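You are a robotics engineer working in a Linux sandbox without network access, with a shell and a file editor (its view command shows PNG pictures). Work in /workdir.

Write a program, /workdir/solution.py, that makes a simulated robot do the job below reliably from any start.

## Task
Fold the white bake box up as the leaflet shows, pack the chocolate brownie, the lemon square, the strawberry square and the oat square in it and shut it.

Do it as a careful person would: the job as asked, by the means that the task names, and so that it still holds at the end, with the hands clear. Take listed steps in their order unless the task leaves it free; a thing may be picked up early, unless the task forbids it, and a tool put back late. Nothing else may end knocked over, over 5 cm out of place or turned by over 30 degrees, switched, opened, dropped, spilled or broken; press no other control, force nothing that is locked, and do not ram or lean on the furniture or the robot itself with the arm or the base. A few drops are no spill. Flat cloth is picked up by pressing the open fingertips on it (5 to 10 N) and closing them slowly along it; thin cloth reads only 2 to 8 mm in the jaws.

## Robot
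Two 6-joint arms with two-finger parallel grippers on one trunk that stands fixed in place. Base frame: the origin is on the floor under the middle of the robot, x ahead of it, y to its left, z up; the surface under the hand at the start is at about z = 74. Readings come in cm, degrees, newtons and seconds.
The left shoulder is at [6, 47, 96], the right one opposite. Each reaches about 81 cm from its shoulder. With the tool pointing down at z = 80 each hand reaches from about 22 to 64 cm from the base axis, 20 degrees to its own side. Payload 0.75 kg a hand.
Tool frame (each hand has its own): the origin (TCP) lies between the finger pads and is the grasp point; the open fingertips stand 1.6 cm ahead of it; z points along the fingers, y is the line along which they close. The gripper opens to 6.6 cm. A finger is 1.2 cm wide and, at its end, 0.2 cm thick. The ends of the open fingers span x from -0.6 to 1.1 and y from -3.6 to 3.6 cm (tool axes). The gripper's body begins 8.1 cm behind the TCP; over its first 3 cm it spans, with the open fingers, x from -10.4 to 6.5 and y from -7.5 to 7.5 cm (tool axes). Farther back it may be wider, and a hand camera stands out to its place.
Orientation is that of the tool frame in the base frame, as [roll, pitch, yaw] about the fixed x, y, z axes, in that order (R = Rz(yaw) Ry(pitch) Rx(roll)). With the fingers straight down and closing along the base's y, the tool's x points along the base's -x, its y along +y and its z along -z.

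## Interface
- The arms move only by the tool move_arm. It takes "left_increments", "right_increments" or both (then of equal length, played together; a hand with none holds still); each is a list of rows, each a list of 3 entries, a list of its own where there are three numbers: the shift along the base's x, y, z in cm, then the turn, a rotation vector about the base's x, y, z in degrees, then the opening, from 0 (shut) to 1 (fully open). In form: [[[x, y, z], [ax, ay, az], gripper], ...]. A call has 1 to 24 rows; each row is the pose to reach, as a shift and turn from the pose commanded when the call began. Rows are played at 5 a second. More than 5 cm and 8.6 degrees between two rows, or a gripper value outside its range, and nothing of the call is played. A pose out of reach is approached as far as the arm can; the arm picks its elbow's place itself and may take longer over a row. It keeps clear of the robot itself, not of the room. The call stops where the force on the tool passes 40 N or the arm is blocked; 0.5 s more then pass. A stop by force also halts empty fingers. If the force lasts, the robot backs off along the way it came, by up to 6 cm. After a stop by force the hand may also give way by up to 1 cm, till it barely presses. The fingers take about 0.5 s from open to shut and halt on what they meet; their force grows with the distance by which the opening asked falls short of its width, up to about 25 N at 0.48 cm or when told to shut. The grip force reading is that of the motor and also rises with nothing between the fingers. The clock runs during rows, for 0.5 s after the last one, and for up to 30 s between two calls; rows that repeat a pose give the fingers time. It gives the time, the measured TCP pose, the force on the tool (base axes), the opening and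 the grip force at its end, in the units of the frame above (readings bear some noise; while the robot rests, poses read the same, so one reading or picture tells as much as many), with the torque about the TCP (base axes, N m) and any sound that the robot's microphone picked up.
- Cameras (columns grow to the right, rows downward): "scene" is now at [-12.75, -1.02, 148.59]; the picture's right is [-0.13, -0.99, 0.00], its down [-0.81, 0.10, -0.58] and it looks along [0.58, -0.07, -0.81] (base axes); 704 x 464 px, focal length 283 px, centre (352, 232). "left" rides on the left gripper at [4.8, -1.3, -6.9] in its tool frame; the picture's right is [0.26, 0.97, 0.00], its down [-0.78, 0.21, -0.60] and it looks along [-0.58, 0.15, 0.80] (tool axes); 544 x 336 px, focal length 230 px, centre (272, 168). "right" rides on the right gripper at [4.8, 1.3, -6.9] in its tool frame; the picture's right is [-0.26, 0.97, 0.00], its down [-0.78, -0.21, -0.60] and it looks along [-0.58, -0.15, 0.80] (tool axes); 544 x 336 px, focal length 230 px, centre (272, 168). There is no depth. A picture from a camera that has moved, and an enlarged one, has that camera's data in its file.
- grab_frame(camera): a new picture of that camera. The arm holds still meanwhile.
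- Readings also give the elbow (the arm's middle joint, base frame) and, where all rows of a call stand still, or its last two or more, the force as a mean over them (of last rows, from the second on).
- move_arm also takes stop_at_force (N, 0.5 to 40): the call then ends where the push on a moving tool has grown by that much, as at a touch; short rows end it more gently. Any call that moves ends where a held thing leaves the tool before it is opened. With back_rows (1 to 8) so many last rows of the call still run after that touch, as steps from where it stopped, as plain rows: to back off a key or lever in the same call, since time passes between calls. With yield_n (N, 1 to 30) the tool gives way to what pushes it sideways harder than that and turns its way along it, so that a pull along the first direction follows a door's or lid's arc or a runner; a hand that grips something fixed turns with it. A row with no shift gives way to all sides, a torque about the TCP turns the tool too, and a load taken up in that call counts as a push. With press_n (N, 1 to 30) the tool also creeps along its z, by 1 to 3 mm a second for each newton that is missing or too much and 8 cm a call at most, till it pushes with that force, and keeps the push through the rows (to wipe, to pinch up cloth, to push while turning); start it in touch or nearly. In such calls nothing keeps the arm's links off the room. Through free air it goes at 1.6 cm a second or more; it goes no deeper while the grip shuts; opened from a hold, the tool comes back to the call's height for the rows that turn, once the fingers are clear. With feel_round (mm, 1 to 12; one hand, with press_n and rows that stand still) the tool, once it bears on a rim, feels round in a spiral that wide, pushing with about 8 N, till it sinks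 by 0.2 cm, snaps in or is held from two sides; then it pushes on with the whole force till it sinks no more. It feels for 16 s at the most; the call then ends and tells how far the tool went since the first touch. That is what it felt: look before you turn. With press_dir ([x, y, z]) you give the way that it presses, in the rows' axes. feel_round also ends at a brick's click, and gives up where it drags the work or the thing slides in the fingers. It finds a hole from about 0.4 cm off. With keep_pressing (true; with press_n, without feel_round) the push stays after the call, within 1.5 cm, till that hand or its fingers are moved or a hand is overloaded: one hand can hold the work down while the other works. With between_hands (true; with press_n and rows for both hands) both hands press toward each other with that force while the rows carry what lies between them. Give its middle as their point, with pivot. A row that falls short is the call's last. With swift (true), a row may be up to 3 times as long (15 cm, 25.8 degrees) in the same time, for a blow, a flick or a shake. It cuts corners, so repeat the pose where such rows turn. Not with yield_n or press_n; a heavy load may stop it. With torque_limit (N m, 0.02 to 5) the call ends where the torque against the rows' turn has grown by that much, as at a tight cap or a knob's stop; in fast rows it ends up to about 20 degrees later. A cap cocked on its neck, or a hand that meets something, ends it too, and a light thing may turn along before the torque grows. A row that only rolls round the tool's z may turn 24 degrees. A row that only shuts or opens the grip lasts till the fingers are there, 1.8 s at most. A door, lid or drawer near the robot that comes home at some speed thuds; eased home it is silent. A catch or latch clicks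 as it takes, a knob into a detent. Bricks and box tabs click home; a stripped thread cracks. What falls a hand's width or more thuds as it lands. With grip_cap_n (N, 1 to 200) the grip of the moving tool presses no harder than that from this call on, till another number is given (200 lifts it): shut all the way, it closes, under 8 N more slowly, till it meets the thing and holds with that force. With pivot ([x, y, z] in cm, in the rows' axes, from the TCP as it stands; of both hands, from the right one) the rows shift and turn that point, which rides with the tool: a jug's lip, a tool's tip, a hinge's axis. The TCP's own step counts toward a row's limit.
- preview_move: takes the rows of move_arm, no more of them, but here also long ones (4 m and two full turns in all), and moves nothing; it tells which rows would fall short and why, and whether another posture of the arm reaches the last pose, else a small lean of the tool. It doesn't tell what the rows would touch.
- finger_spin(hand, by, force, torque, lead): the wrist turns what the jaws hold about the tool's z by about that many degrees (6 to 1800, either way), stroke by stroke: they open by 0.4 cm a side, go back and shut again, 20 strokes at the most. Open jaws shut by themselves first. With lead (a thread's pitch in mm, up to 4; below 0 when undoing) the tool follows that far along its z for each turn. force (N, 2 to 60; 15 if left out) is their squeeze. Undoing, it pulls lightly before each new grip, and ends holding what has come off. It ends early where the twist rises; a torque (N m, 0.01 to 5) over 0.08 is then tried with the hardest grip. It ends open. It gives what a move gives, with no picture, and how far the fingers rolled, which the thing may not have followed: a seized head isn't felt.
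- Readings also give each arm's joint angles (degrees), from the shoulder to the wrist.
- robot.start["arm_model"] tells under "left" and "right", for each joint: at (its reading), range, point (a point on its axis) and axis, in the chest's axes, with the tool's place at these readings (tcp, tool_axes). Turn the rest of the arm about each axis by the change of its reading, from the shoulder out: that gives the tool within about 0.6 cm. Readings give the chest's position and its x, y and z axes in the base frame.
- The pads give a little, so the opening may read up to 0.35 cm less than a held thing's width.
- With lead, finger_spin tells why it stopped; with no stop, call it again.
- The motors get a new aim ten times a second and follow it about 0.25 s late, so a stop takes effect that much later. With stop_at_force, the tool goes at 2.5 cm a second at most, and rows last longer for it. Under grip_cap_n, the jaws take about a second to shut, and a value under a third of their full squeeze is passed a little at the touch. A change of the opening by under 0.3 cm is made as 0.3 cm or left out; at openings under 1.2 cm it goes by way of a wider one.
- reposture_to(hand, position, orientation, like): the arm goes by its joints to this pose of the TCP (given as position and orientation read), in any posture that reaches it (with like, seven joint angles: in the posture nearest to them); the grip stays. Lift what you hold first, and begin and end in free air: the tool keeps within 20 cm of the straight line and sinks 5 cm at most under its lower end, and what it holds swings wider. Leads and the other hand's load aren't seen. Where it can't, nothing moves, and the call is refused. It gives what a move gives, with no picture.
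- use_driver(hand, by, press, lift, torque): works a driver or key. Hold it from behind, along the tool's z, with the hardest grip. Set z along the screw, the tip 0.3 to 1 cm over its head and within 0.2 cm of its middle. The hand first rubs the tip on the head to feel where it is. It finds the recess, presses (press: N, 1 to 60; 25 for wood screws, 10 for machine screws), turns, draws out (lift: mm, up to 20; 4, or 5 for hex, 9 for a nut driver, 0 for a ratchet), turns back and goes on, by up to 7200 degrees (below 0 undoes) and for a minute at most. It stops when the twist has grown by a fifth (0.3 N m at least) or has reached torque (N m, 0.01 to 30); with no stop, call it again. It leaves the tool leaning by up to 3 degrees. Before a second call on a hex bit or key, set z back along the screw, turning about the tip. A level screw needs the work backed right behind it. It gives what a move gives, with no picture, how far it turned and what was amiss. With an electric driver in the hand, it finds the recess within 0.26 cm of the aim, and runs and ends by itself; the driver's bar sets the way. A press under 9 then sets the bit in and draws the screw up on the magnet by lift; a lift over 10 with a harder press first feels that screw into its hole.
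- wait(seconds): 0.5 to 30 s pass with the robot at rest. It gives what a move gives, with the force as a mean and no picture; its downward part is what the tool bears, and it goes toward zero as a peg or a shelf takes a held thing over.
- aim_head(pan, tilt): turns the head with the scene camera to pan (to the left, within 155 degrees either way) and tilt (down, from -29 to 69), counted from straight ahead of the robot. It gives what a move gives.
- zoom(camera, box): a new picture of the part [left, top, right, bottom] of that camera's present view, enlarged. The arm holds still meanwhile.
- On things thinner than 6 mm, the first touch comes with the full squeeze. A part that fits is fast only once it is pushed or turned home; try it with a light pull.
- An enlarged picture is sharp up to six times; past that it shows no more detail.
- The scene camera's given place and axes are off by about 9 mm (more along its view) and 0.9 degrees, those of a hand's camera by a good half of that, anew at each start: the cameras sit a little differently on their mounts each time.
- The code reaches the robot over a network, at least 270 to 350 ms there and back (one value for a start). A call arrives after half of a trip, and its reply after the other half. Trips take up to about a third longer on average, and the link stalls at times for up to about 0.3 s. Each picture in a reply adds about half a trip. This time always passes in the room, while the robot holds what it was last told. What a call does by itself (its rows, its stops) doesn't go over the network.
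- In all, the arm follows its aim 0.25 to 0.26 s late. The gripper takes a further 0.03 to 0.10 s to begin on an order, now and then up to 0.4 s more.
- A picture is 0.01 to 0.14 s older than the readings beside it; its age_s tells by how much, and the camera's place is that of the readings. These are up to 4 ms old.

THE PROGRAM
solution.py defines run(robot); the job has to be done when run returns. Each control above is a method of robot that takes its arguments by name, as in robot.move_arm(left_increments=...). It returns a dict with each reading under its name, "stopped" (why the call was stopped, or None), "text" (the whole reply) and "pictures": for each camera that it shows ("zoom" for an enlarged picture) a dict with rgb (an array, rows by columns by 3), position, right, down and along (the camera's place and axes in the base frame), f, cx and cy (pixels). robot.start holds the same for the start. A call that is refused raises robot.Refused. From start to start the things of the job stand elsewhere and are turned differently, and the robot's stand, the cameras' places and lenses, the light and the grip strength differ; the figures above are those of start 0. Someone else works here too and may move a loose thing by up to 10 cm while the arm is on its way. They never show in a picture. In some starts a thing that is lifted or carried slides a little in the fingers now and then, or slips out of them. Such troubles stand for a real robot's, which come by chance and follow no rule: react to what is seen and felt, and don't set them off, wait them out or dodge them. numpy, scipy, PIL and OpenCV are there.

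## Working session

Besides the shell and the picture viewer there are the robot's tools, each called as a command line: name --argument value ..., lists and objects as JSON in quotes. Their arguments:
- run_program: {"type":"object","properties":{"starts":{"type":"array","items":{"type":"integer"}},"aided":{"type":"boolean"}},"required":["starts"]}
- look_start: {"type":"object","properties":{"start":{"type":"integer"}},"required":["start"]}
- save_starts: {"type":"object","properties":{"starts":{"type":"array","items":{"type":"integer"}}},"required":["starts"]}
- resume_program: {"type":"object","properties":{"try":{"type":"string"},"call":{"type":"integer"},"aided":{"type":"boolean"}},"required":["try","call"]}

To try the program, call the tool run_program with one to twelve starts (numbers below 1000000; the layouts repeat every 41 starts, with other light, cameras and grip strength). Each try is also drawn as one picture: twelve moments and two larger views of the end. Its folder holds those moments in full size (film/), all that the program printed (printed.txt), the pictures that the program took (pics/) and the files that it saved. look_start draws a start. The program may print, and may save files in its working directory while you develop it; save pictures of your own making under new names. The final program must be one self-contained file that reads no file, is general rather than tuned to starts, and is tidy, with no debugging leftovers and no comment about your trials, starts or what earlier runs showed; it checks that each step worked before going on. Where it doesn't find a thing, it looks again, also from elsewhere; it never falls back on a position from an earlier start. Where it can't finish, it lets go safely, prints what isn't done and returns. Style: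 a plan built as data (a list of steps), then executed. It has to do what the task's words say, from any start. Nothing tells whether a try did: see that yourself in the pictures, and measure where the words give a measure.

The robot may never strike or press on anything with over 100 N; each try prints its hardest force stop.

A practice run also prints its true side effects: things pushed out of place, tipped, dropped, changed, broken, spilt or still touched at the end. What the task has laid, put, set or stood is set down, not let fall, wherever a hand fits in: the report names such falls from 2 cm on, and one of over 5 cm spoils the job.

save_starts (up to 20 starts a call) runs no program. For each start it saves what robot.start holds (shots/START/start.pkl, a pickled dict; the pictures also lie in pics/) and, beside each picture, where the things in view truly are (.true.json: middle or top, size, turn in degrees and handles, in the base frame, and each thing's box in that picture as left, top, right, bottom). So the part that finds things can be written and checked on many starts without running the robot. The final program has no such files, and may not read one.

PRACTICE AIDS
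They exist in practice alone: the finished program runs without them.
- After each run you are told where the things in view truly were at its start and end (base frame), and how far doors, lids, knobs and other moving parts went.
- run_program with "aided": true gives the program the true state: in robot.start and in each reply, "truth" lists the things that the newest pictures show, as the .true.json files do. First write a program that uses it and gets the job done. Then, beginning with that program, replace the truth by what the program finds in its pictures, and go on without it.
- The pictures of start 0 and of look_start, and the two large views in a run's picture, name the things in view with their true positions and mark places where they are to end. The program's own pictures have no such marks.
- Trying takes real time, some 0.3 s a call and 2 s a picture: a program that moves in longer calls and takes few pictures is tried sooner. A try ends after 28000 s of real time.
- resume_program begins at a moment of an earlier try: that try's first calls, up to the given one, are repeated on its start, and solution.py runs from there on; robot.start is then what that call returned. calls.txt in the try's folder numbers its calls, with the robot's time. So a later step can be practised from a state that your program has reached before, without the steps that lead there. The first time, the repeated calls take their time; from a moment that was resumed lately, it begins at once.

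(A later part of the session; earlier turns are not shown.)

```bash
cd /workdir; ls; wc -l src/* *.py; cat mk.sh
```

```text
__pycache__
calfit.pkl
dv.py
exp.py
kin.py
last.sh
ld.py
lib1.py
main.py
mk.sh
mock.py
mont.py
old
pics
roll.py
runs
shots
solution.py
src
start0
t1.py
t10.py
t11.py
t12.py
t13.py
t14.py
t15.py
t16.py
t2.py
t3.py
t4.py
t5.py
t6.py
t7.py
t8.py
t9.py
util.py
vis.py
   176 src/a_base.py
   108 src/b_box.py
   312 src/c_sight.py
   107 src/c_taste.py
   205 src/d_rig.py
    96 src/dev.py
   366 src/e_work.py
   278 src/f_fold.py
   113 src/g_lid.py
   115 src/h_pack.py
    16 dv.py
    31 exp.py
    30 kin.py
    37 ld.py
   110 lib1.py
    22 main.py
    59 mock.py
     9 mont.py
    49 roll.py
  1647 solution.py
    21 t1.py
    11 t10.py
    10 t11.py
    18 t12.py
    16 t13.py
    14 t14.py
     6 t15.py
    13 t16.py
    32 t2.py
    23 t3.py
     6 t4.py
     8 t5.py
    13 t6.py
     6 t7.py
    16 t8.py
    11 t9.py
     9 util.py
   102 vis.py
  4221 total
#!/bin/bash
cd /workdir; cat src/[a-z]_*.py src/dev.py ${1:-exp.py} > solution.py; python3 -m py_compile solution.py
```

```bash
cd /workdir; cat src/a_base.py src/b_box.py
```

```text
"""Fold the white bake box, pack the four cakes in it and shut it.

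Lengths are in cm, forces in N, joint values and rotation vectors in radians,
all other angles in degrees.
"""
import re
from contextlib import contextmanager, suppress
from dataclasses import dataclass, field, replace
from functools import partial
from itertools import permutations

import cv2
import numpy as np
from scipy.spatial.transform import Rotation

TABLE = 74.0
UP = np.array([0.0, 0.0, 1.0])


class Trouble(Exception):
    """A step has not worked."""


# --------------------------------------------------------------------------
# Rotations
# --------------------------------------------------------------------------

def unit(v):
    return v / (np.linalg.norm(v, axis=-1, keepdims=True) + 1e-12)


def rotation(vector):
    return Rotation.from_rotvec(vector).as_matrix()


def rotation_vector(R):
    return Rotation.from_matrix(R).as_rotvec()


def turn(axis, degrees):
    return rotation(unit(np.asarray(axis, float)) * np.radians(degrees))


def angle_between(A, B):
    return np.degrees(np.linalg.norm(rotation_vector(A @ B.T)))


def about_y(a):
    c, s = np.cos(a), np.sin(a)
    return np.array([[c, 0, s], [0, 1, 0], [-s, 0, c]])


def about_z(a):
    c, s = np.cos(a), np.sin(a)
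    return np.array([[c, -s, 0], [s, c, 0], [0, 0, 1]])


def sine(degrees):
    return np.sin(np.radians(degrees))


def cosine(degrees):
    return np.cos(np.radians(degrees))


def heading(degrees):
    return about_z(np.radians(degrees))[:, 0]


def bearing(v):
    return np.degrees(np.arctan2(v[1], v[0]))


def pointing_down(closing):
    """The tool's axes with the fingers straight down and closing along a level direction."""
    return np.column_stack([np.cross(UP, closing), closing, -UP])


def leaning(toward, degrees):
    """The turn that carries the wrist over toward a level direction."""
    return turn(np.cross(UP, toward), degrees)


# --------------------------------------------------------------------------
# The arms
# --------------------------------------------------------------------------

SIDE = {"left": 1, "right": -1}
UPPER_ARM, ELBOW_OFFSET, FOREARM, HAND = 30.585, np.radians(11.23), 30.0, 19.97
JOINT_LOW = np.radians([-175, -104, 2, -175, -105, -175])
JOINT_HIGH = np.radians([175, 70, 178, 175, 126, 175])
FULL_GAP = 6.6


def shoulder(hand):
    return np.array([6.0, 47.0 * SIDE[hand], 96.0])


def chain(hand, q):
    """The TCP, the tool's axes, and each joint's axis and a point on it."""
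    s, root = SIDE[hand], shoulder(hand)
    waist = about_z(-s * q[0])
    elbow = root + waist @ about_y(q[1] + ELBOW_OFFSET)[:, 2] * UPPER_ARM
    forearm = waist @ about_y(q[1] + q[2])
    wrist = elbow + forearm[:, 2] * FOREARM
    rolled = forearm @ about_z(-s * q[3])
    R = rolled @ about_y(q[4]) @ about_z(-s * q[5])
    axes = np.array([-s * UP, waist[:, 1], waist[:, 1], -s * forearm[:, 2], rolled[:, 1], -s * R[:, 2]])
    return wrist + R[:, 2] * HAND, R, axes, np.array([root, root, elbow, wrist, wrist, wrist])


def forward(hand, q):
    return chain(hand, q)[:2]


def inverse(hand, p, R, near=np.array([0, 0, 0, 0, 1.5, 0])):
    """The joint values for a tool pose, with the elbow up and the wrist nearest to a posture."""
    s, d = SIDE[hand], p - R[:, 2] * HAND - shoulder(hand)
    span = np.clip(np.linalg.norm(d), 1.0, UPPER_ARM + FOREARM - 1e-3)
    slope = np.arctan2(np.hypot(d[0], d[1]), d[2])
    q1 = -s * np.arctan2(d[1], d[0])
    q2 = slope - np.arccos((UPPER_ARM ** 2 + span ** 2 - FOREARM ** 2) / (2 * UPPER_ARM * span)) - ELBOW_OFFSET
    q3 = slope + np.arccos((FOREARM ** 2 + span ** 2 - UPPER_ARM ** 2) / (2 * FOREARM * span)) - q2
    M = (about_z(-s * q1) @ about_y(q2 + q3)).T @ R
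    bend, roll, spin = np.arccos(np.clip(M[2, 2], -1, 1)), np.arctan2(M[1, 2], M[0, 2]), np.arctan2(M[2, 1], -M[2, 0])
    wrists = np.array([[-s * roll, bend, -s * spin], [-s * (roll + np.pi), -bend, -s * (spin + np.pi)]])
    change = (wrists - near[3:] + np.pi) % (2 * np.pi) - np.pi
    return np.r_[q1, q2, q3, near[3:] + change[np.argmin(np.abs(change).sum(1))]]


def gravity_torques(hand, q):
    """What the links' weight puts on each joint, in N m."""
    tcp, _, axes, points = chain(hand, q)
    root, elbow, wrist = points[1:4]
    links = [(0.79, root + 0.7 * (elbow - root), 2), (0.32, elbow + 0.35 * (wrist - elbow), 3),
             (0.41, elbow + 0.83 * (wrist - elbow), 4), (0.115, wrist + 0.23 * (tcp - wrist), 5),
             (0.6, wrist + 0.65 * (tcp - wrist), 6)]
    torques = np.zeros(6)
    for mass, middle, joints in links:
        torques[:joints] -= 0.0981 * mass * np.cross(axes, middle - points)[:joints, 2]
    return torques


def fingertip(side, width):
    """A fingertip (side -1 or 1), or the point between them (0), in the tool's frame."""
    return np.array([0.25, side * width / 2, 1.6])


def finger_edges(side):
    """Points along the four edges of a finger (or of both, shut: side 0), from its tip, in the tool's axes."""
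    return np.array([(x * (0.6 + 0.25 * h), y * (0.2 + 0.38 * h) * (y * side >= 0), -h)
                     for h in np.arange(0, 5.5, 0.1) for x in (-1, 1) for y in (-1, 1)])


def hand_spheres(hand, width):
    """Balls (x, y, z, radius) that fill the gripper above its fingers, in the tool's frame."""
    balls = [(0, y, -9.8, 2.5) for y in (-5.4, -2.7, 0, 2.7, 5.4)]
    balls += [(0.2, s * (width / 2 + 1.3), -5.6, 2.4) for s in (-1, 1)]
    balls += [(0, 0, -13, 4), (0, 0, -16.5, 3.6), (0, 0, -20, 3.8), (-7.8, 0, -10.6, 3.2), (-4.2, 0, -12.5, 2.4),
              (5.0, -1.3 * SIDE[hand], -7.4, 1.8)]
    return np.array(balls, float)


def finger_spheres(width):
    return np.array([(0.25, s * (width / 2 + 0.5 * r), z, r) for s in (-1, 1)
                     for z, r in ((1.0, 0.6), (-0.2, 1.0), (-1.7, 1.5), (-3.4, 2.0))])


def arm_spheres(hand, q, width):
    """Balls that fill a whole arm, in the base frame; the fingers' eight come first."""
    tcp, R, _, points = chain(hand, q)
    balls = np.vstack([finger_spheres(width), hand_spheres(hand, width)])
    balls[:, :3] = balls[:, :3] @ R.T + tcp
    links = [np.c_[np.linspace(a, b, 8), np.full(8, r)] for a, b, r in ((*points[2:4], 4.0), (*points[1:3], 5.0))]
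    return np.vstack([balls, *links])


# --------------------------------------------------------------------------
# The box: x runs across it, y from its front to the lid, the origin lies
# under the middle of its floor
# --------------------------------------------------------------------------

CARD = 0.3


@dataclass
class Panel:
    """A part of the flat blank."""
    parent: str     # the panel that it hangs on
    crease: tuple   # the middle of that crease
    out: tuple      # the way from the crease to the panel's far edge
    outline: list
    cut: list       # which sides of the outline are cut edges

    def __post_init__(self):
        self.crease, self.out = np.array([*self.crease, 0.0]), np.array([*self.out, 0.0])
        self.outline = np.array(self.outline, float)
        self.axis = np.cross(self.out, UP)
        self.length = ((self.outline - self.crease[:2]) @ self.out[:2]).max()
        self.hull = cv2.convexHull(np.float32(self.outline))[:, 0].astype(float)
        self.normals = unit(np.roll(self.hull, -1, 0) - self.hull)[:, ::-1] * [1, -1]

    def beyond(self, points):
        """How far points of the panel's plane lie outside it; less than zero inside."""
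        return (points[:, :2] @ self.normals.T - (self.hull * self.normals).sum(1)).max(1)


def blank_panels():
    def whole(half):
        return half + [(-x, y) for x, y in half[::-1]]

    inner = [(7.9, -14.25), (7.65, -18.9), (6.2, -18.9), (6.0, -19.2), (3.0, -19.2), (2.8, -18.9)]
    panels = {
        "floor": Panel(None, (0, 0), (0, 1), whole([(8.15, -8.65), (8.15, 8.65)]), []),
        "front wall": Panel("floor", (0, -8.65), (0, -1), whole([(8.3, -8.65), (8.3, -13.55)]), [0, 2]),
        "wall top": Panel("front wall", (0, -13.55), (0, -1), whole([(7.9, -13.55), (7.9, -14.25)]), []),
        "inner wall": Panel("wall top", (0, -14.25), (0, -1), whole(inner), [0, 1, 3, 5, 7, 9, 10]),
        "back wall": Panel("floor", (0, 8.65), (0, 1), whole([(8.15, 8.65), (8.15, 13.65)]), [0, 2]),
        "lid": Panel("back wall", (0, 13.65), (0, 1), whole([(7.75, 13.65), (7.75, 29.95)]), []),
        "lid flap": Panel("lid", (0, 29.95), (0, 1), whole([(7.25, 29.95), (6.05, 34.05)]), [0, 1, 2]),
    }
    side = [(8.15, -8.4), (13, -8.4), (13, 8.4), (8.15, 8.4)]
    front_ear = [(8.5, -8.4), (8.5, -14.25), (11.9, -14.25), (12.85, -12.2), (12.85, -8.4)]
    back_ear = [(8.5, 8.4), (8.5, 14.1), (11.9, 14.1), (12.85, 12.1), (12.85, 8.4)]
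    wing = [(7.75, 14.3), (8.6, 14.4), (9.3, 14.9), (10.3, 15.9), (11.8, 18.8), (11.8, 27.7), (7.75, 29.3)]
    for name, s in (("left", -1), ("right", 1)):
        flip = np.array([s, 1])
        panels[f"{name} side"] = Panel("floor", (8.15 * s, 0), (s, 0), side * flip, [1])
        panels[f"{name} front ear"] = Panel(f"{name} side", (10.7 * s, -8.4), (0, -1), front_ear * flip, [0, 1, 2, 3])
        panels[f"{name} back ear"] = Panel(f"{name} side", (10.7 * s, 8.4), (0, 1), back_ear * flip, [0, 1, 2, 3])
        panels[f"{name} lid wing"] = Panel("lid", (7.75 * s, 23.2), (s, 0), wing * flip, [2, 3, 4, 5])
    return panels


def edge_points(spacing=0.4):
    """Points along the panels' outlines and the slots: place, outward direction, panel, and whether it is cut there."""
    points = []
    for number, panel in enumerate(PANELS.values()):
        for k, (a, b) in enumerate(zip(panel.outline, np.roll(panel.outline, -1, 0))):
            length = np.linalg.norm(b - a)
            out = np.array([b[1] - a[1], a[0] - b[0]]) / length
            out *= np.sign(out @ (a - panel.outline.mean(0)))
            for u in np.linspace(0.2, length - 0.2, int(length / spacing)):
                points.append((*(a + (b - a) * u / length), 0, *out, 0, number, k in panel.cut))
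    for x in np.arange(3.0, 6.1, spacing):
        points += [(s * x, y, 0, 0, out, 0, 0, True) for s in (-1, 1) for y, out in ((-7.7, -1), (-8.15, 1))]
    points = np.array(points)
    return points[:, :3], points[:, 3:6], points[:, 6].astype(int), points[:, 7].astype(bool)


def lineage(name):
    return [name] + lineage(PANELS[name].parent) if name else []


PANELS = blank_panels()
NUMBER = {name: k for k, name in enumerate(PANELS)}
CARRIES = np.array([[other in lineage(name) for other in PANELS] for name in PANELS])
EDGE_POINT, EDGE_OUT, EDGE_PANEL, EDGE_CUT = edge_points()


def panel_frames(folds):
    """Each panel's turn and shift from the flat blank's mid-plane into the box's frame."""
    R, t = np.tile(np.eye(3), (len(PANELS), 1, 1)), np.tile(UP * CARD / 2, (len(PANELS), 1))
    bends = rotation(np.array([p.axis for p in PANELS.values()]) * np.radians(folds)[:, None])
    for k, panel in enumerate(PANELS.values()):
        if panel.parent:
            j = NUMBER[panel.parent]
            R[k], t[k] = R[j] @ bends[k], t[j] + R[j] @ (panel.crease - bends[k] @ panel.crease)
    return R, t


def box_corners(folds):
    """Each panel's corners in the box's frame."""
    return [panel.hull @ R[:, :2].T + t for panel, R, t in zip(PANELS.values(), *panel_frames(folds))]


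def hidden_by_panels(points, owners, eye, frames):
    hidden = np.zeros(len(points), bool)
    for k, (panel, R, t) in enumerate(zip(PANELS.values(), *frames)):
        a, b = (eye - t) @ R, (points - t) @ R
        crossing = np.flatnonzero((a[2] * b[:, 2] < 0) & (owners != k))
        at = a[:2] + (b[crossing, :2] - a[:2]) * (a[2] / (a[2] - b[crossing, 2]))[:, None]
        hidden[crossing] |= panel.beyond(at) < 0
    return hidden
```

```bash
cd /workdir; cat src/c_sight.py
```

```text
# --------------------------------------------------------------------------
# Seeing the box
# --------------------------------------------------------------------------

FINGER_HULL = [(1.7, (-0.6, 0.9), (-0.1, 0.3)), (-3.8, (-1.9, 2.2), (-0.2, 2.3)), (-6.0, (-2.5, 2.6), (-1.0, 3.6))]


def sample(image, uv):
    if not uv.size:
        return np.zeros(uv.shape[:-1] + image.shape[2:], image.dtype)
    rows = np.float32(uv).reshape(len(uv), -1, 2)
    values = cv2.remap(image, rows[..., 0], rows[..., 1], cv2.INTER_LINEAR, borderMode=cv2.BORDER_REPLICATE)
    return values.reshape(uv.shape[:-1] + image.shape[2:])


def whiteness(rgb):
    """The colour of a picture's whitest parts, and a map that is 1 on such card and 0 on wood and on cut edges."""
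    soft = cv2.GaussianBlur(np.float32(rgb), (0, 0), 0.8)
    level = soft.min(2)
    white = np.median(soft[level >= np.percentile(level, 92)], 0) + 1
    return white, np.float32(2 * soft[..., 2] / white[2] - soft[..., 0] / white[0])


class Shot:
    """A picture, with its camera and with the arms as they stood."""

    def __init__(self, picture, hand, arms):
        self.hand, self.rgb = hand, picture["rgb"]
        self.f, self.centre = picture["f"], np.array([picture["cx"], picture["cy"]]) - 0.5
        self.R = Rotation.from_matrix(np.transpose([picture["right"], picture["down"], picture["along"]])).as_matrix()
        self.p = np.array(picture["position"], float)
        self.arms = {name: (arm.q_read, arm.width) for name, arm in arms.items()}
        self.white, self.card = whiteness(self.rgb)
        self.blocked = np.zeros(self.card.shape, np.uint8)
        if hand:
            tcp, R = forward(hand, arms[hand].q_read)
            self.R, self.p = R.T @ self.R, (self.p - tcp) @ R

    def pixels(self, seen):
        """Where points that are given in the camera's frame lie in the picture."""
        return seen[..., :2] / np.maximum(seen[..., 2:], 0.5) * self.f + self.centre

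    def rays(self, every):
        """The directions of a grid of pixels in the camera's frame."""
        v, u = np.mgrid[:self.card.shape[0]:every, :self.card.shape[1]:every] + (every - 1) / 2
        return unit(np.dstack([u - self.centre[0], v - self.centre[1], np.full(u.shape, self.f)]))

    def clear(self, uv):
        inside = (uv > 2).all(-1) & (uv < np.array(self.card.shape[::-1]) - 3).all(-1)
        return inside & (sample(self.blocked, uv) == 0)


class Sight:
    """One estimate, with its uncertainty, of the arms' and cameras' errors and of the box's place and folds.

    Each arm has six joint offsets and a turn and shift of its camera; the scene camera has a turn and shift.
    """
    PART = {"left": slice(0, 12), "right": slice(12, 24), "scene": slice(24, 30), "place": slice(30, 33),
            "folds": slice(33, 33 + len(PANELS))}

    def __init__(self):
        self.reset()

    def reset(self):
        arm = np.r_[np.radians([1, 1, 1, 3, 2, 3]), [0.006] * 3, [0.4] * 3]
        spread = np.r_[arm, arm, [0.012] * 3, [0.8] * 3, 2, 2, 3, [0.01] * len(PANELS)]
        self.x, self.P = np.zeros(len(spread)), np.diag(spread ** 2)

    def offsets(self, hand):
        return self.x[self.PART[hand]][:6]

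    @property
    def place(self):
        return self.x[self.PART["place"]].copy()

    @property
    def folds(self):
        return self.x[self.PART["folds"]].copy()

    def fold(self, name):
        return self.folds[NUMBER[name]]

    @property
    def doubtful(self):
        """Which folds are known only roughly."""
        return np.diag(self.P)[self.PART["folds"]] > 3.0 ** 2

    def forget(self, index, value, spread):
        self.x[index] = value
        self.P[index], self.P[:, index] = 0, 0
        self.P[index, index] = np.square(spread)

    def expect_place(self, place, spread):
        self.forget(np.r_[self.PART["place"]], place, [spread, spread, 2.5 * spread])

    def expect_fold(self, name, angle, spread):
        self.forget(self.PART["folds"].start + NUMBER[name], angle, spread)

    def loosen(self, place, folds):
        """Allow for at least this much change of the place and of every fold."""
        spread = np.sqrt(np.diag(self.P))
        self.expect_place(self.place, max(place, spread[self.PART["place"]][0]))
        self.forget(np.r_[self.PART["folds"]], self.folds, np.maximum(folds, spread[self.PART["folds"]]))

    def keep_errors(self):
        """Take the arms' and cameras' errors as known from now on."""
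        index = np.arange(self.PART["place"].start)
        self.forget(index, self.x[index], np.full(len(index), 1e-5))

    @staticmethod
    def shake(shot):
        """How far a camera's turn and place stray from one shot to the next."""
        return np.array([0.002] * 3 + [0.04] * 3) * (1 if shot.hand else 0.05)

    def camera(self, shot, x=None):
        """The true axes and place of a shot's camera in the base frame."""
        x = self.x if x is None else x
        error = x[self.PART[shot.hand or "scene"]]
        if not shot.hand:
            return shot.R @ rotation(error[:3]), shot.p + shot.R @ error[3:]
        tcp, R = forward(shot.hand, shot.arms[shot.hand][0] + error[:6])
        return R @ rotation(error[6:9]) @ shot.R, tcp + R @ (shot.p + error[9:])

    def eye(self, shot, x):
        """The same in the box's frame."""
        (R, p), place = self.camera(shot, x), x[self.PART["place"]]
        box = about_z(np.radians(place[2]))
        return box.T @ R, (p - [*place[:2], TABLE]) @ box

    def eye_slopes(self, shot, x):
        """How the camera's turn, its shift and the folds follow each entry of the estimate."""
        R, p = self.eye(shot, x)
        slopes = np.zeros((6 + len(PANELS), len(x)))
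        slopes[6:, self.PART["folds"]] = np.eye(len(PANELS))
        for k in np.r_[self.PART[shot.hand or "scene"], self.PART["place"]]:
            moved, shifted = self.eye(shot, x + 1e-4 * np.eye(len(x))[k])
            slopes[:6, k] = np.r_[(R.T @ moved)[[2, 0, 1], [1, 2, 0]], shifted - p] / 1e-4
        return slopes

    def block_arms(self, shot):
        """Mark the parts of the picture that the robot covers."""
        R, p = self.camera(shot)
        shot.blocked[:] = 0
        for hand, (q, width) in shot.arms.items():
            q = q + self.offsets(hand)
            if hand == shot.hand:
                tcp, axes = forward(hand, q)
                for s in (-1, 1):
                    rings = [[(x, s * (y + width / 2), z) for x in xs for y in ys] for z, xs, ys in FINGER_HULL]
                    for a, b in zip(rings, rings[1:]):
                        seen = (np.linspace(a, b, 6).reshape(-1, 3) @ axes.T + tcp - p) @ R
                        cv2.fillConvexPoly(shot.blocked, cv2.convexHull(np.int32(shot.pixels(seen))), 1)
                continue
            balls = arm_spheres(hand, q, width)
            seen = (balls[:, :3] - p) @ R
            tangent = np.sqrt(np.maximum((seen ** 2).sum(1) - (balls[:, 3] + 0.7) ** 2, 0))
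            shot.blocked |= cv2.resize(np.uint8((shot.rays(4) @ seen.T > tangent).any(2)), shot.card.shape[::-1])
        shot.blocked = cv2.dilate(shot.blocked, np.ones((11, 11), np.uint8))

    @staticmethod
    def edges(p, frames):
        """The edge points on the faces that are turned toward an eye, and the panels' axes there."""
        turns, shifts = frames[0][EDGE_PANEL], frames[1][EDGE_PANEL]
        face = np.sign(((p - shifts) * turns[:, :, 2]).sum(1))
        return np.einsum("nij,nj->ni", turns, EDGE_POINT + np.outer(face, UP * CARD / 2)) + shifts, turns

    def outline(self, shot, R, p, folds):
        """The edge points, their pixels, the outward normals there, and which of them should show as edges."""
        frames = panel_frames(folds)
        points, turns = self.edges(p, frames)
        out, rays = np.einsum("nij,nj->ni", turns, EDGE_OUT), unit(points - p)
        seen, along = (points - p) @ R, np.cross(out, turns[:, :, 2])
        uv, across = shot.pixels(seen), unit(np.cross(along, rays))
        across *= np.sign((across * out).sum(1))[:, None]
        normal = unit((shot.pixels(seen + 0.05 * along @ R) - uv)[:, ::-1] * [1, -1])
        normal *= np.sign((normal * (shot.pixels(seen + 0.05 * across @ R) - uv)).sum(1))[:, None]
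        on_ground = ~hidden_by_panels(points + 0.14 * across + 40 * rays, -1, p, frames)
        shows_cut = EDGE_CUT & ((out * rays).sum(1) < -0.3)
        hidden = hidden_by_panels(points, EDGE_PANEL, p, frames) | (seen[:, 2] < 2)
        return points, uv, normal, (on_ground | shows_cut) & ~hidden

    def rough_fit(self, shot, x):
        """The likeliest of many guesses at where the camera stands to the box."""
        R, p = self.eye(shot, x)
        points, _, normal, shown = self.outline(shot, R, p, x[self.PART["folds"]])
        shown &= ~(CARRIES @ self.doubtful)[EDGE_PANEL]
        points, normal, slopes = points[shown], normal[shown], self.eye_slopes(shot, x)[:6]
        spread = slopes @ self.P @ slopes.T + np.diag(self.shake(shot) ** 2)
        root, random = np.linalg.cholesky(spread), np.random.default_rng(0)
        pixels_per_cm, best = shot.f / np.linalg.norm(p), np.zeros(6)
        for scale, blur in ((1.2, 0.5), (0.4, 0.3), (0.15, 0.12)):
            soft = cv2.GaussianBlur(np.clip(shot.card, 0.1, 0.6), (0, 0), max(1.5, blur * pixels_per_cm))
            slope = np.dstack([cv2.Sobel(soft, -1, 1, 0), cv2.Sobel(soft, -1, 0, 1)])
            draws = np.vstack([best, best + scale * random.standard_normal((700, 6))])
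            moves = draws @ root.T
            uv = shot.pixels((points - p - moves[:, None, 3:]) @ (R @ rotation(moves[:, :3])))
            score = (np.maximum(-(sample(slope, uv) * normal).sum(-1), 0) * shot.clear(uv)).sum(1)
            best = draws[np.argmax(score * (1 - 0.004 * (draws ** 2).sum(1)))]
        return x + self.P @ slopes.T @ np.linalg.solve(spread, root @ best)

    def evidence(self, shot, x):
        """For each edge point that should show, how plainly the card ends there (0 to 1); else not a number."""
        points, uv, normal, shown = self.outline(shot, *self.eye(shot, x), x[self.PART["folds"]])
        steps = np.linspace(-0.3, 0.3, 9) * shot.f / np.linalg.norm(self.eye(shot, x)[1])
        profile = np.maximum(sample(shot.card, uv[:, None] + steps[:, None] * normal[:, None]), 0)
        drop = ((profile[:, :5] - profile[:, 4:]) / (profile[:, :5] + 0.15)) * [0.7, 0.9, 1, 0.9, 0.7]
        return np.where(shown & shot.clear(uv), np.clip(2.5 * drop.max(1) - 0.25, 0, 1), np.nan)

    def scan_folds(self, shot, x):
        """Try each doubtful fold through its range, from the floor outward."""
        unknown, x = self.doubtful, x.copy()
        for k in np.flatnonzero(unknown):
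            unknown[k], index = False, self.PART["folds"].start + k
            counted = ~(CARRIES @ unknown)[EDGE_PANEL]
            draws = np.linspace(-2.5, 2.5, 51)
            angles, scores = self.x[index] + draws * np.sqrt(self.P[index, index]), -draws ** 2 / 2
            for i, x[index] in enumerate(angles):
                scores[i] += np.nansum(self.evidence(shot, x)[counted] - 0.4)
            x[index] = angles[np.argmax(scores)]
        return x

    def match(self, shot, x, reach):
        """Pair edge points with the steps from light to dark that lie within reach (pixels) of them."""
        _, uv, normal, shown = self.outline(shot, *self.eye(shot, x), x[self.PART["folds"]])
        which = np.flatnonzero(shown & shot.clear(uv))
        uv, normal, steps = uv[which], normal[which], np.arange(-reach - 1, reach + 1.1, 0.5)
        profile = sample(shot.card, uv[:, None] + steps[:, None] * normal[:, None])
        drop, steps = profile[:, :-4] - profile[:, 4:], steps[2:-2]
        k = np.clip(np.argmax(drop * np.exp(-0.5 * (steps / reach) ** 2), 1), 1, len(steps) - 2)
        a, b, c = (drop[np.arange(len(k)), k + i] for i in (-1, 0, 1))
        offset = steps[k] + 0.5 * np.clip((a - c) / (2 * (a - 2 * b + c) - 1e-9), -1, 1)
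        return which, uv + offset[:, None] * normal, normal, np.clip(b / 0.15, 0, 1) ** 2

    def equations(self, shot, x, matched, reach):
        """The normal equations of one shot's matches."""
        which, targets, normal, strength = matched
        (R, p), folds = self.eye(shot, x), x[self.PART["folds"]]
        turns, shifts = panel_frames(folds)
        points = self.edges(p, (turns, shifts))[0][which]
        seen = (points - p) @ R
        miss = ((shot.pixels(seen) - targets) * normal).sum(1)
        pull = shot.f / seen[:, 2:] * np.c_[normal, -(normal * seen[:, :2]).sum(1) / seen[:, 2]]
        axes = np.einsum("kij,kj->ki", turns, [panel.axis for panel in PANELS.values()])
        creases = np.einsum("kij,kj->ki", turns, [panel.crease for panel in PANELS.values()]) + shifts
        swing = np.radians(np.cross(axes, points[:, None] - creases)) * CARRIES[EDGE_PANEL[which], :, None]
        J = np.c_[np.cross(pull, seen), -pull @ R.T, np.einsum("ni,nki->nk", pull @ R.T, swing)]
        noise = np.hypot(0.8, 0.04 * np.linalg.norm(pull, axis=1))
        weight = strength / (1 + (miss / (noise * reach / 4)) ** 2) ** 2
        A, b = J.T @ (J * (weight / noise ** 2)[:, None]), J.T @ (weight * miss / noise ** 2)
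        loss = A[:, :6] @ np.linalg.inv(A[:6, :6] + np.diag(self.shake(shot) ** -2))
        slopes = self.eye_slopes(shot, x)
        return slopes.T @ (A - loss @ A[:6]) @ slopes, slopes.T @ (b - loss @ b[:6])

    def refine(self, shots, x):
        """The estimate that best fits the shots and what is known, and its uncertainty."""
        known = np.linalg.inv(self.P)
        for reach in (8, 6, 4, 4) if shots[-1].hand else (5, 4, 3):
            matches = [self.match(shot, x, reach) for shot in shots]
            for _ in range(2):
                parts = [self.equations(shot, x, m, reach) for shot, m in zip(shots, matches)]
                total = known + sum(part[0] for part in parts)
                x = x - np.linalg.solve(total, known @ (x - self.x) + sum(part[1] for part in parts))
        return x, np.linalg.inv(total)

    def agreement(self, shot, x):
        """The share of the edges that are where an estimate has them."""
        evidence = self.evidence(shot, x)
        return np.nansum(evidence) / max(np.isfinite(evidence).sum(), 40)

    def see(self, shot):
        """Take a shot in, if the box is found in it."""
        x, P = self.refine([shot], self.scan_folds(shot, self.rough_fit(shot, self.x)))
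        found = self.agreement(shot, x) > 0.6
        if found:
            self.x, self.P = x, (P + P.T) / 2
        return found

    def top_view(self, shot, height, x_range=(10, 90), y_range=(-70, 90)):
        """A level plane, two pixels to the cm and rows along the base's x: its places and their pixels in a shot."""
        R, p = self.camera(shot)
        x, y = np.meshgrid(np.arange(*x_range, 0.5), np.arange(*y_range, 0.5), indexing="ij")
        places = np.dstack([x, y, np.full(x.shape, height)])
        return places, shot.pixels((places - p) @ R)

    def search(self, shot):
        """Find the box anywhere on the table by its light shape on dark ground."""
        places, uv = self.top_view(shot, TABLE)
        grey, clear = np.float32(sample(shot.rgb, uv).min(2)), shot.clear(uv)
        light = np.clip(3.5 * grey / np.percentile(grey[clear], 97) - 1.75, -0.5, 0.5) * clear
        ray, corners = np.array([*self.place[:2], TABLE]) - self.camera(shot)[1], box_corners(self.folds)

        def shape(yaw):
            turned = [part @ about_z(np.radians(yaw)).T for part in corners]
            return [part[:, :2] - part[:, 2:] * ray[:2] / ray[2] for part in turned]

        self.expect_place(best_match(light, places, shape, range(-90, 91, 2)), 1.0)


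def best_match(likeness, places, shape, yaws):
    """Where and how turned a shape (polygons for a yaw) best covers the likely part of a top view, and no more."""
    best = (-np.inf, None)
    for yaw in yaws:
        mask = np.zeros((161, 161), np.uint8)
        for corners in shape(yaw):
            cv2.fillPoly(mask, [np.int32(np.round(corners[:, ::-1] * 2 + 80))], 1)
        rim = cv2.dilate(mask, np.ones((9, 9), np.uint8)) - mask
        score = cv2.filter2D(np.float32(likeness), -1, np.float32(mask / mask.sum() - rim / rim.sum()),
                             borderType=cv2.BORDER_CONSTANT)
        at = np.unravel_index(np.argmax(score), score.shape)
        best = max(best, (score[at], (*places[at][:2], yaw)))
    return np.array(best[1])
```

```bash
cd /workdir; cat src/c_taste.py src/d_rig.py
```

```text
# --------------------------------------------------------------------------
# Seeing the cakes, the slate and the table
# --------------------------------------------------------------------------

# Lightness, red over green and green over blue, as logarithms and against the white card.
TINTS = {"chocolate brownie": (-1.2, 0.35, 0.22), "lemon square": (-0.5, 0.13, 0.9),
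         "strawberry square": (-0.5, 0.52, -0.1), "oat square": (-0.38, 0.16, 0.38)}
CAKE_WIDTH, CAKE_HEIGHT, SLATE_HEIGHT = 5.0, 2.0, 1.2
CAKE_CORNERS = np.array([(x, y, z) for x in (-1, 1) for y in (-1, 1) for z in (-1, 1)]) \
    * [CAKE_WIDTH / 2, CAKE_WIDTH / 2, CAKE_HEIGHT / 2]
PLAIN_FIT = 0.3
SLATE_HALF = np.array([5.5, 16.5])


def rectangle(low, high):
    return np.array([low, (high[0], low[1]), high, (low[0], high[1])], float)


def placed(points, place):
    """Level points of a thing's own frame when it stands at a place (x, y, yaw)."""
    return points @ about_z(np.radians(place[2]))[:2, :2].T + place[:2]


def outside(points, place, half):
    """How far points lie outside a rectangle; less than zero inside."""
    return (abs((points[..., :2] - place[:2]) @ about_z(np.radians(place[2]))[:2, :2]) - half).max(-1)


def overlap(a, b):
    return cv2.intersectConvexConvex(np.float32(a), np.float32(b))[0] > 0


@dataclass
class Cake:
    middle: np.ndarray
    yaw: float = 0.0
    fit: float = 0.0    # how plainly its outline showed, from 0 to about 1

    def gap_to(self, points):
        """How far points stay from the cake."""
        beside = outside(points, np.array([*self.middle[:2], self.yaw]), CAKE_WIDTH / 2)
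        return np.maximum(beside, points[..., 2] - self.middle[2] - CAKE_HEIGHT / 2)


def tint(rgb, white):
    r, g, b = np.moveaxis(np.log((np.float32(rgb) + 2) / np.float32(white)), -1, 0)
    return np.dstack([(r + g + b) / 3, r - g, g - b])


def fit_cake(sight, shot, white, middle, reach):
    """The block near a place whose outline best follows the steps of colour in a shot."""
    (R, p), tints = sight.camera(shot), tint(cv2.GaussianBlur(shot.rgb, (0, 0), 0.8), white)
    looks = np.dstack([np.clip(2.5 * (tints[..., 1] + tints[..., 2]), 0.25, 1.1), 0.3 * tints[..., 0]])
    best, yaws = Cake(middle), np.arange(0, 90, 7.5)
    for step, span, spin in ((0.3, reach, 2.5), (0.12, 0.36, 1.0), (0.04, 0.12, 0.0)):
        soft = cv2.GaussianBlur(looks, (0, 0), max(0.6, 0.6 * step * shot.f / np.linalg.norm(middle - p)))
        grid = np.arange(-span, span + 0.01, step)
        middles, best = best.middle + np.array([(x, y, 0) for x in grid for y in grid]), Cake(best.middle)
        for yaw in yaws:
            corners = CAKE_CORNERS @ about_z(np.radians(yaw)).T
            seen = shot.pixels((corners + middles.mean(0) - p) @ R)
            ring = corners[cv2.convexHull(np.float32(seen), returnPoints=False)[:, 0]]
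            outline = np.vstack([np.linspace(a, b, int(2 * np.linalg.norm(b - a)) + 2)[1:-1]
                                 for a, b in zip(ring, np.roll(ring, 1, 0))])
            inner, outer = (shot.pixels((middles[:, None] + outline * (1 + s * (0.04 + step / 4)) - p) @ R)
                            for s in (-1, 1))
            steps, clear = sample(soft, inner) - sample(soft, outer), shot.clear(outer)
            fits = ((steps[..., 0] + abs(steps[..., 1])) * clear).sum(1) / np.maximum(clear.sum(1), 0.6 * len(outline))
            if fits.max() > best.fit:
                best = Cake(middles[np.argmax(fits)], yaw, fits.max())
        yaws = best.yaw + spin * np.arange(-3, 4)
    return best


def spot_cakes(sight, shot, white):
    """For each cake, the places in a wide shot where a patch of its colour stands out, likeliest first."""
    places, uv = sight.top_view(shot, TABLE + 2.7, (18, 80), (-62, 50))
    tints, clear, spots = tint(sample(shot.rgb, uv), white) * np.float32([0.35, 1, 1]), shot.clear(uv), {}
    patch = cv2.GaussianBlur(tints, (0, 0), 1.8)
    around = [np.roll(cv2.GaussianBlur(tints, (0, 0), 1.0), np.int32(np.round(8.6 * heading(a)[:2])), (0, 1))
              for a in range(0, 360, 30)]
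    contrast = np.minimum(np.percentile(np.linalg.norm(around - patch, axis=-1), 25, axis=0), 0.3)
    for name, own in TINTS.items():
        score = np.where(clear, 1.5 * contrast - np.linalg.norm(patch - np.multiply(own, [0.35, 1, 1]), axis=-1), -9)
        peaks = (score == cv2.dilate(score, np.ones((11, 11)))) & (score > -0.1)
        spots[name] = places[peaks][np.argsort(-score[peaks])[:4]]
    return spots


def find_slate(sight, shot, white):
    """The place of the grey board."""
    places, uv = sight.top_view(shot, TABLE + SLATE_HEIGHT, (18, 80), (-62, 30))
    rgb = sample(shot.rgb, uv) / white
    card = 2 * rgb[..., 2] - rgb[..., 0]
    grey = (np.clip(card / 0.1 - 0.8, 0, 1) - np.clip(card / 0.15 - 4.2, 0, 1) - 0.4) * shot.clear(uv)
    return best_match(grey, places, lambda yaw: [placed(rectangle(-SLATE_HALF, SLATE_HALF), [0, 0, yaw])],
                      range(0, 180, 2))


def find_table_edge(sight, shot, within):
    """The x of the table's near edge, or of where it goes out of sight, given an x that lies on the table."""
    places, uv = sight.top_view(shot, TABLE, (17, max(within, 22)), (0, 36))
    level = np.log(np.float32(sample(shot.rgb, uv)) + 8)
    steps = np.linalg.norm(level[2:] - level[:-2], axis=2) > 0.3
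    return np.median(np.where(steps, places[1:-1, :, 0], 17).max(0))

# --------------------------------------------------------------------------
# Moving the arms
# --------------------------------------------------------------------------

STIFFNESS = np.array([155, 286, 450, 68, 76, 40])        # of the joints, N m per radian
FRICTION = np.array([0.13, 0.45, 0.42, 0.15, 0.2, 0.12])  # how far they lag, degrees


@dataclass
class Pose:
    """Where a fingertip (side -1 or 1) or the point between the two (0) is to be."""
    tip: np.ndarray
    R: np.ndarray
    gap: float = FULL_GAP   # the opening that is asked for
    side: int = 0
    width: float = None     # the opening to expect, where the fingers meet something
    push: np.ndarray = field(default_factory=lambda: np.zeros(3))

    @property
    def opening(self):
        return self.gap if self.width is None else self.width

    @property
    def tcp(self):
        return self.tip - self.R @ fingertip(self.side, self.opening)

    def but(self, **changes):
        return replace(self, **changes)

    def shifted(self, by):
        return replace(self, tip=self.tip + by)

    def toward(self, goal, share):
        """The pose that share of the way to the goal; the goal's fingertip goes straight."""
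        def blend(a, b):
            return a + (b - a) * share

        start = self.tcp + self.R @ fingertip(goal.side, self.opening)
        gap = blend(self.gap, goal.gap) if self.gap and goal.gap else goal.gap
        return Pose(blend(start, goal.tip), rotation(rotation_vector(goal.R @ self.R.T) * share) @ self.R, gap,
                    goal.side, blend(self.opening, goal.opening), blend(self.push, goal.push))


class Arm:
    """One arm's readings and commands. Commands lead the wanted pose by what the joints lag and sag."""

    def __init__(self, hand, sight, reply):
        self.hand, self.sight = hand, sight
        self.direction, self.extra, self.trim = np.zeros(6), np.zeros(6), np.zeros((2, 6))
        self.read(reply)
        self.anchor(FULL_GAP)

    def read(self, reply):
        R = Rotation.from_euler("xyz", reply[f"{self.hand}_orientation"], degrees=True).as_matrix()
        joints = np.radians(np.delete(reply[f"{self.hand}_joint angles"], 2))
        self.q_read = inverse(self.hand, np.array(reply[f"{self.hand}_position"]), R, joints)
        self.width, self.grip = reply[f"{self.hand}_width"], reply[f"{self.hand}_gripper_force"]
        self.force = np.array(reply[f"{self.hand}_ft_force"])

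    @property
    def q(self):
        return self.q_read + self.sight.offsets(self.hand)

    def now(self, side=0):
        tcp, R = forward(self.hand, self.q)
        return Pose(tcp + R @ fingertip(side, self.width), R, self.width, side)

    def anchor(self, gap):
        """Start anew from where the arm stands, when its last command is not known."""
        self.wanted, self.q_wanted, self.adrift = self.now().but(gap=gap, width=self.width), self.q, True
        self.command = forward(self.hand, self.q_read)

    def command_for(self, pose):
        """The TCP pose to command next in order to come to a pose."""
        q = inverse(self.hand, pose.tcp, pose.R, self.q_wanted)
        reversal = 0.005 if pose.push.any() else 0.0005
        direction = np.clip(self.direction + (q - self.q_wanted) / reversal, -1, 1)
        self.direction, self.extra = direction, self.extra * (direction * self.direction > 0)
        self.wanted, self.q_wanted = pose, q
        weight, (_, _, axes, points) = gravity_torques(self.hand, q), chain(self.hand, q)
        load = np.cross(axes, (pose.tip - points) / 100) @ pose.push
        lag = np.radians(FRICTION + [0, 0.09 * abs(weight - load)[1], 0, 0, 0, 0]) + self.trim[0]
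        lag *= np.interp(np.linalg.norm(pose.push), [0, 12], [1, 0.35])
        lead = lag * self.direction + self.trim[1] + self.extra + (load - weight) / STIFFNESS
        lead[1] += np.radians(0.075 * (weight[1] - 5.6))
        return forward(self.hand, q - self.sight.offsets(self.hand) + lead)

    def learn(self, q_before):
        """After a move through free air, correct the lead by a part of what was missed."""
        moved = abs(self.q - q_before) > np.radians(1.0)
        self.trim += 0.15 * moved * np.clip(self.q_wanted - self.q, -0.01, 0.01) * [self.direction, np.ones(6)]

    def make_up(self):
        """Let the next command make up for what the joints have missed."""
        missed = self.q_wanted - self.q
        self.extra = (self.extra + missed) * (missed * self.direction > 0)
        self.q_wanted = self.q


class Rig:
    """The robot's controls, in true coordinates."""

    def __init__(self, robot):
        self.robot, self.sight, self.reply = robot, Sight(), robot.start
        self.arms = {hand: Arm(hand, self.sight, robot.start) for hand in SIDE}
        self.clicks = 0

    def call(self, control, **arguments):
        try:
            return getattr(self.robot, control)(**arguments)
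        except self.robot.Refused as refusal:
            raise Trouble(f"{control} was refused: {refusal}")

    def act(self, control, **arguments):
        self.reply = self.call(control, **arguments)
        self.clicks += sum(line.count("click") for line in self.reply["text"].splitlines() if "heard" in line)
        for arm in self.arms.values():
            arm.read(self.reply)
        return self.reply

    def developed(self, picture, hand):
        shot = Shot(picture, hand, self.arms)
        self.sight.block_arms(shot)
        return shot

    def shot(self, hand=None):
        camera = hand or "scene"
        return self.developed(self.call("grab_frame", camera=camera)["pictures"][camera], hand)

    def close_up(self, wide, points):
        """An enlarged part of a wide shot's view that shows these points."""
        R, p = self.sight.camera(wide)
        uv, size = wide.pixels((points - p) @ R), np.array(wide.card.shape[::-1])
        half = size * min(0.5, max(((uv.max(0) - uv.min(0)) / 2 + 8) / size))
        middle = np.clip((uv.max(0) + uv.min(0)) / 2, half, size - half)
        reply = self.call("zoom", camera=wide.hand or "scene", box=[*(middle - half), *(middle + half)])
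        return self.developed(reply["pictures"]["zoom"], wide.hand)

    def command_anew(self, arm, p, R):
        arm.adrift = True
        self.act("reposture_to", hand=arm.hand, position=list(p), like=self.reply[f"{arm.hand}_joint angles"],
                 orientation=list(Rotation.from_matrix(R).as_euler("xyz", degrees=True)))
        arm.command, arm.adrift = (p, R), False

    def settle(self, hand):
        """Make an arm's commanded pose known again. It has to be in free air."""
        arm = self.arms[hand]
        if arm.adrift:
            arm.anchor(arm.wanted.gap)
            self.command_anew(arm, *arm.command)

    def move(self, paths, step=2.5, spin=6.0, jaw=3.0, hold=1, free=False, **options):
        """Take one or both hands through lists of poses.

        A row shifts by at most step, turns by at most spin and changes the opening by at most jaw.
        """
        arms = [self.arms[hand] for hand in paths]
        before, rows = [arm.q for arm in arms], [[(*arm.command, None) for arm in arms]]
        for goals in zip(*paths.values()):
            starts = [arm.wanted for arm in arms]
            count = max(max(np.linalg.norm(a.tcp - b.tcp) / step, angle_between(a.R, b.R) / spin,
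                            abs(a.opening - b.opening) / jaw, np.linalg.norm(a.push - b.push) / 8, 0.1)
                        for a, b in zip(starts, goals))
            for share in np.linspace(0, 1, int(np.ceil(count)) + 1)[1:]:
                poses = [a.toward(b, share) for a, b in zip(starts, goals)]
                rows += self.split(rows[-1], [(*arm.command_for(pose), pose.gap) for arm, pose in zip(arms, poses)])
            for arm, goal in zip(arms, goals):
                arm.wanted = goal
        rows = rows[1:] + rows[-1:] * hold
        while rows:
            rows = self.play(arms, rows[:24], options) + rows[24:]
        if free:
            for arm, q in zip(arms, before):
                arm.learn(q)

    @staticmethod
    def split(last, row):
        """Rows that lead on to the given one within the limits of a row."""
        count = int(np.ceil(max(max(np.linalg.norm(b[0] - a[0]) / 4.9, angle_between(a[1], b[1]) / 8.4, 0.1)
                                for a, b in zip(last, row))))
        return [[(a[0] + (b[0] - a[0]) * u, rotation(rotation_vector(b[1] @ a[1].T) * u) @ a[1], b[2])
                 for a, b in zip(last, row)] for u in np.linspace(0, 1, count + 1)[1:]]

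    def play(self, arms, rows, options):
        """Play rows. Where the call ends only because the fingers lost touch of a thing, give back the rest."""
        increments = {}
        for arm, own in zip(arms, zip(*rows)):
            p0, R0 = arm.command
            increments[f"{arm.hand}_increments"] = [
                [list(p - p0), list(np.degrees(rotation_vector(R @ R0.T))), float(np.clip(gap / FULL_GAP, 0, 1))]
                for p, R, gap in own]
            arm.command = own[-1][:2]
        reply = self.act("move_arm", **increments, **options)
        let_loose = re.search(r"row (\d+)[^\n]*held thing left", reply["text"])
        if let_loose:
            rest = rows[min(int(let_loose[1]), len(rows)) - 1:]
            for arm, (p, R, _) in zip(arms, rest[0]):
                self.command_anew(arm, p, R)
            return rest
        if reply["stopped"] or "as far as" in reply["text"]:
            for arm, (_, _, gap) in zip(arms, rows[-1]):
                arm.anchor(gap)
            raise Trouble(f"a move ended early ({reply['stopped'] or 'out of reach'})")
        return []
```

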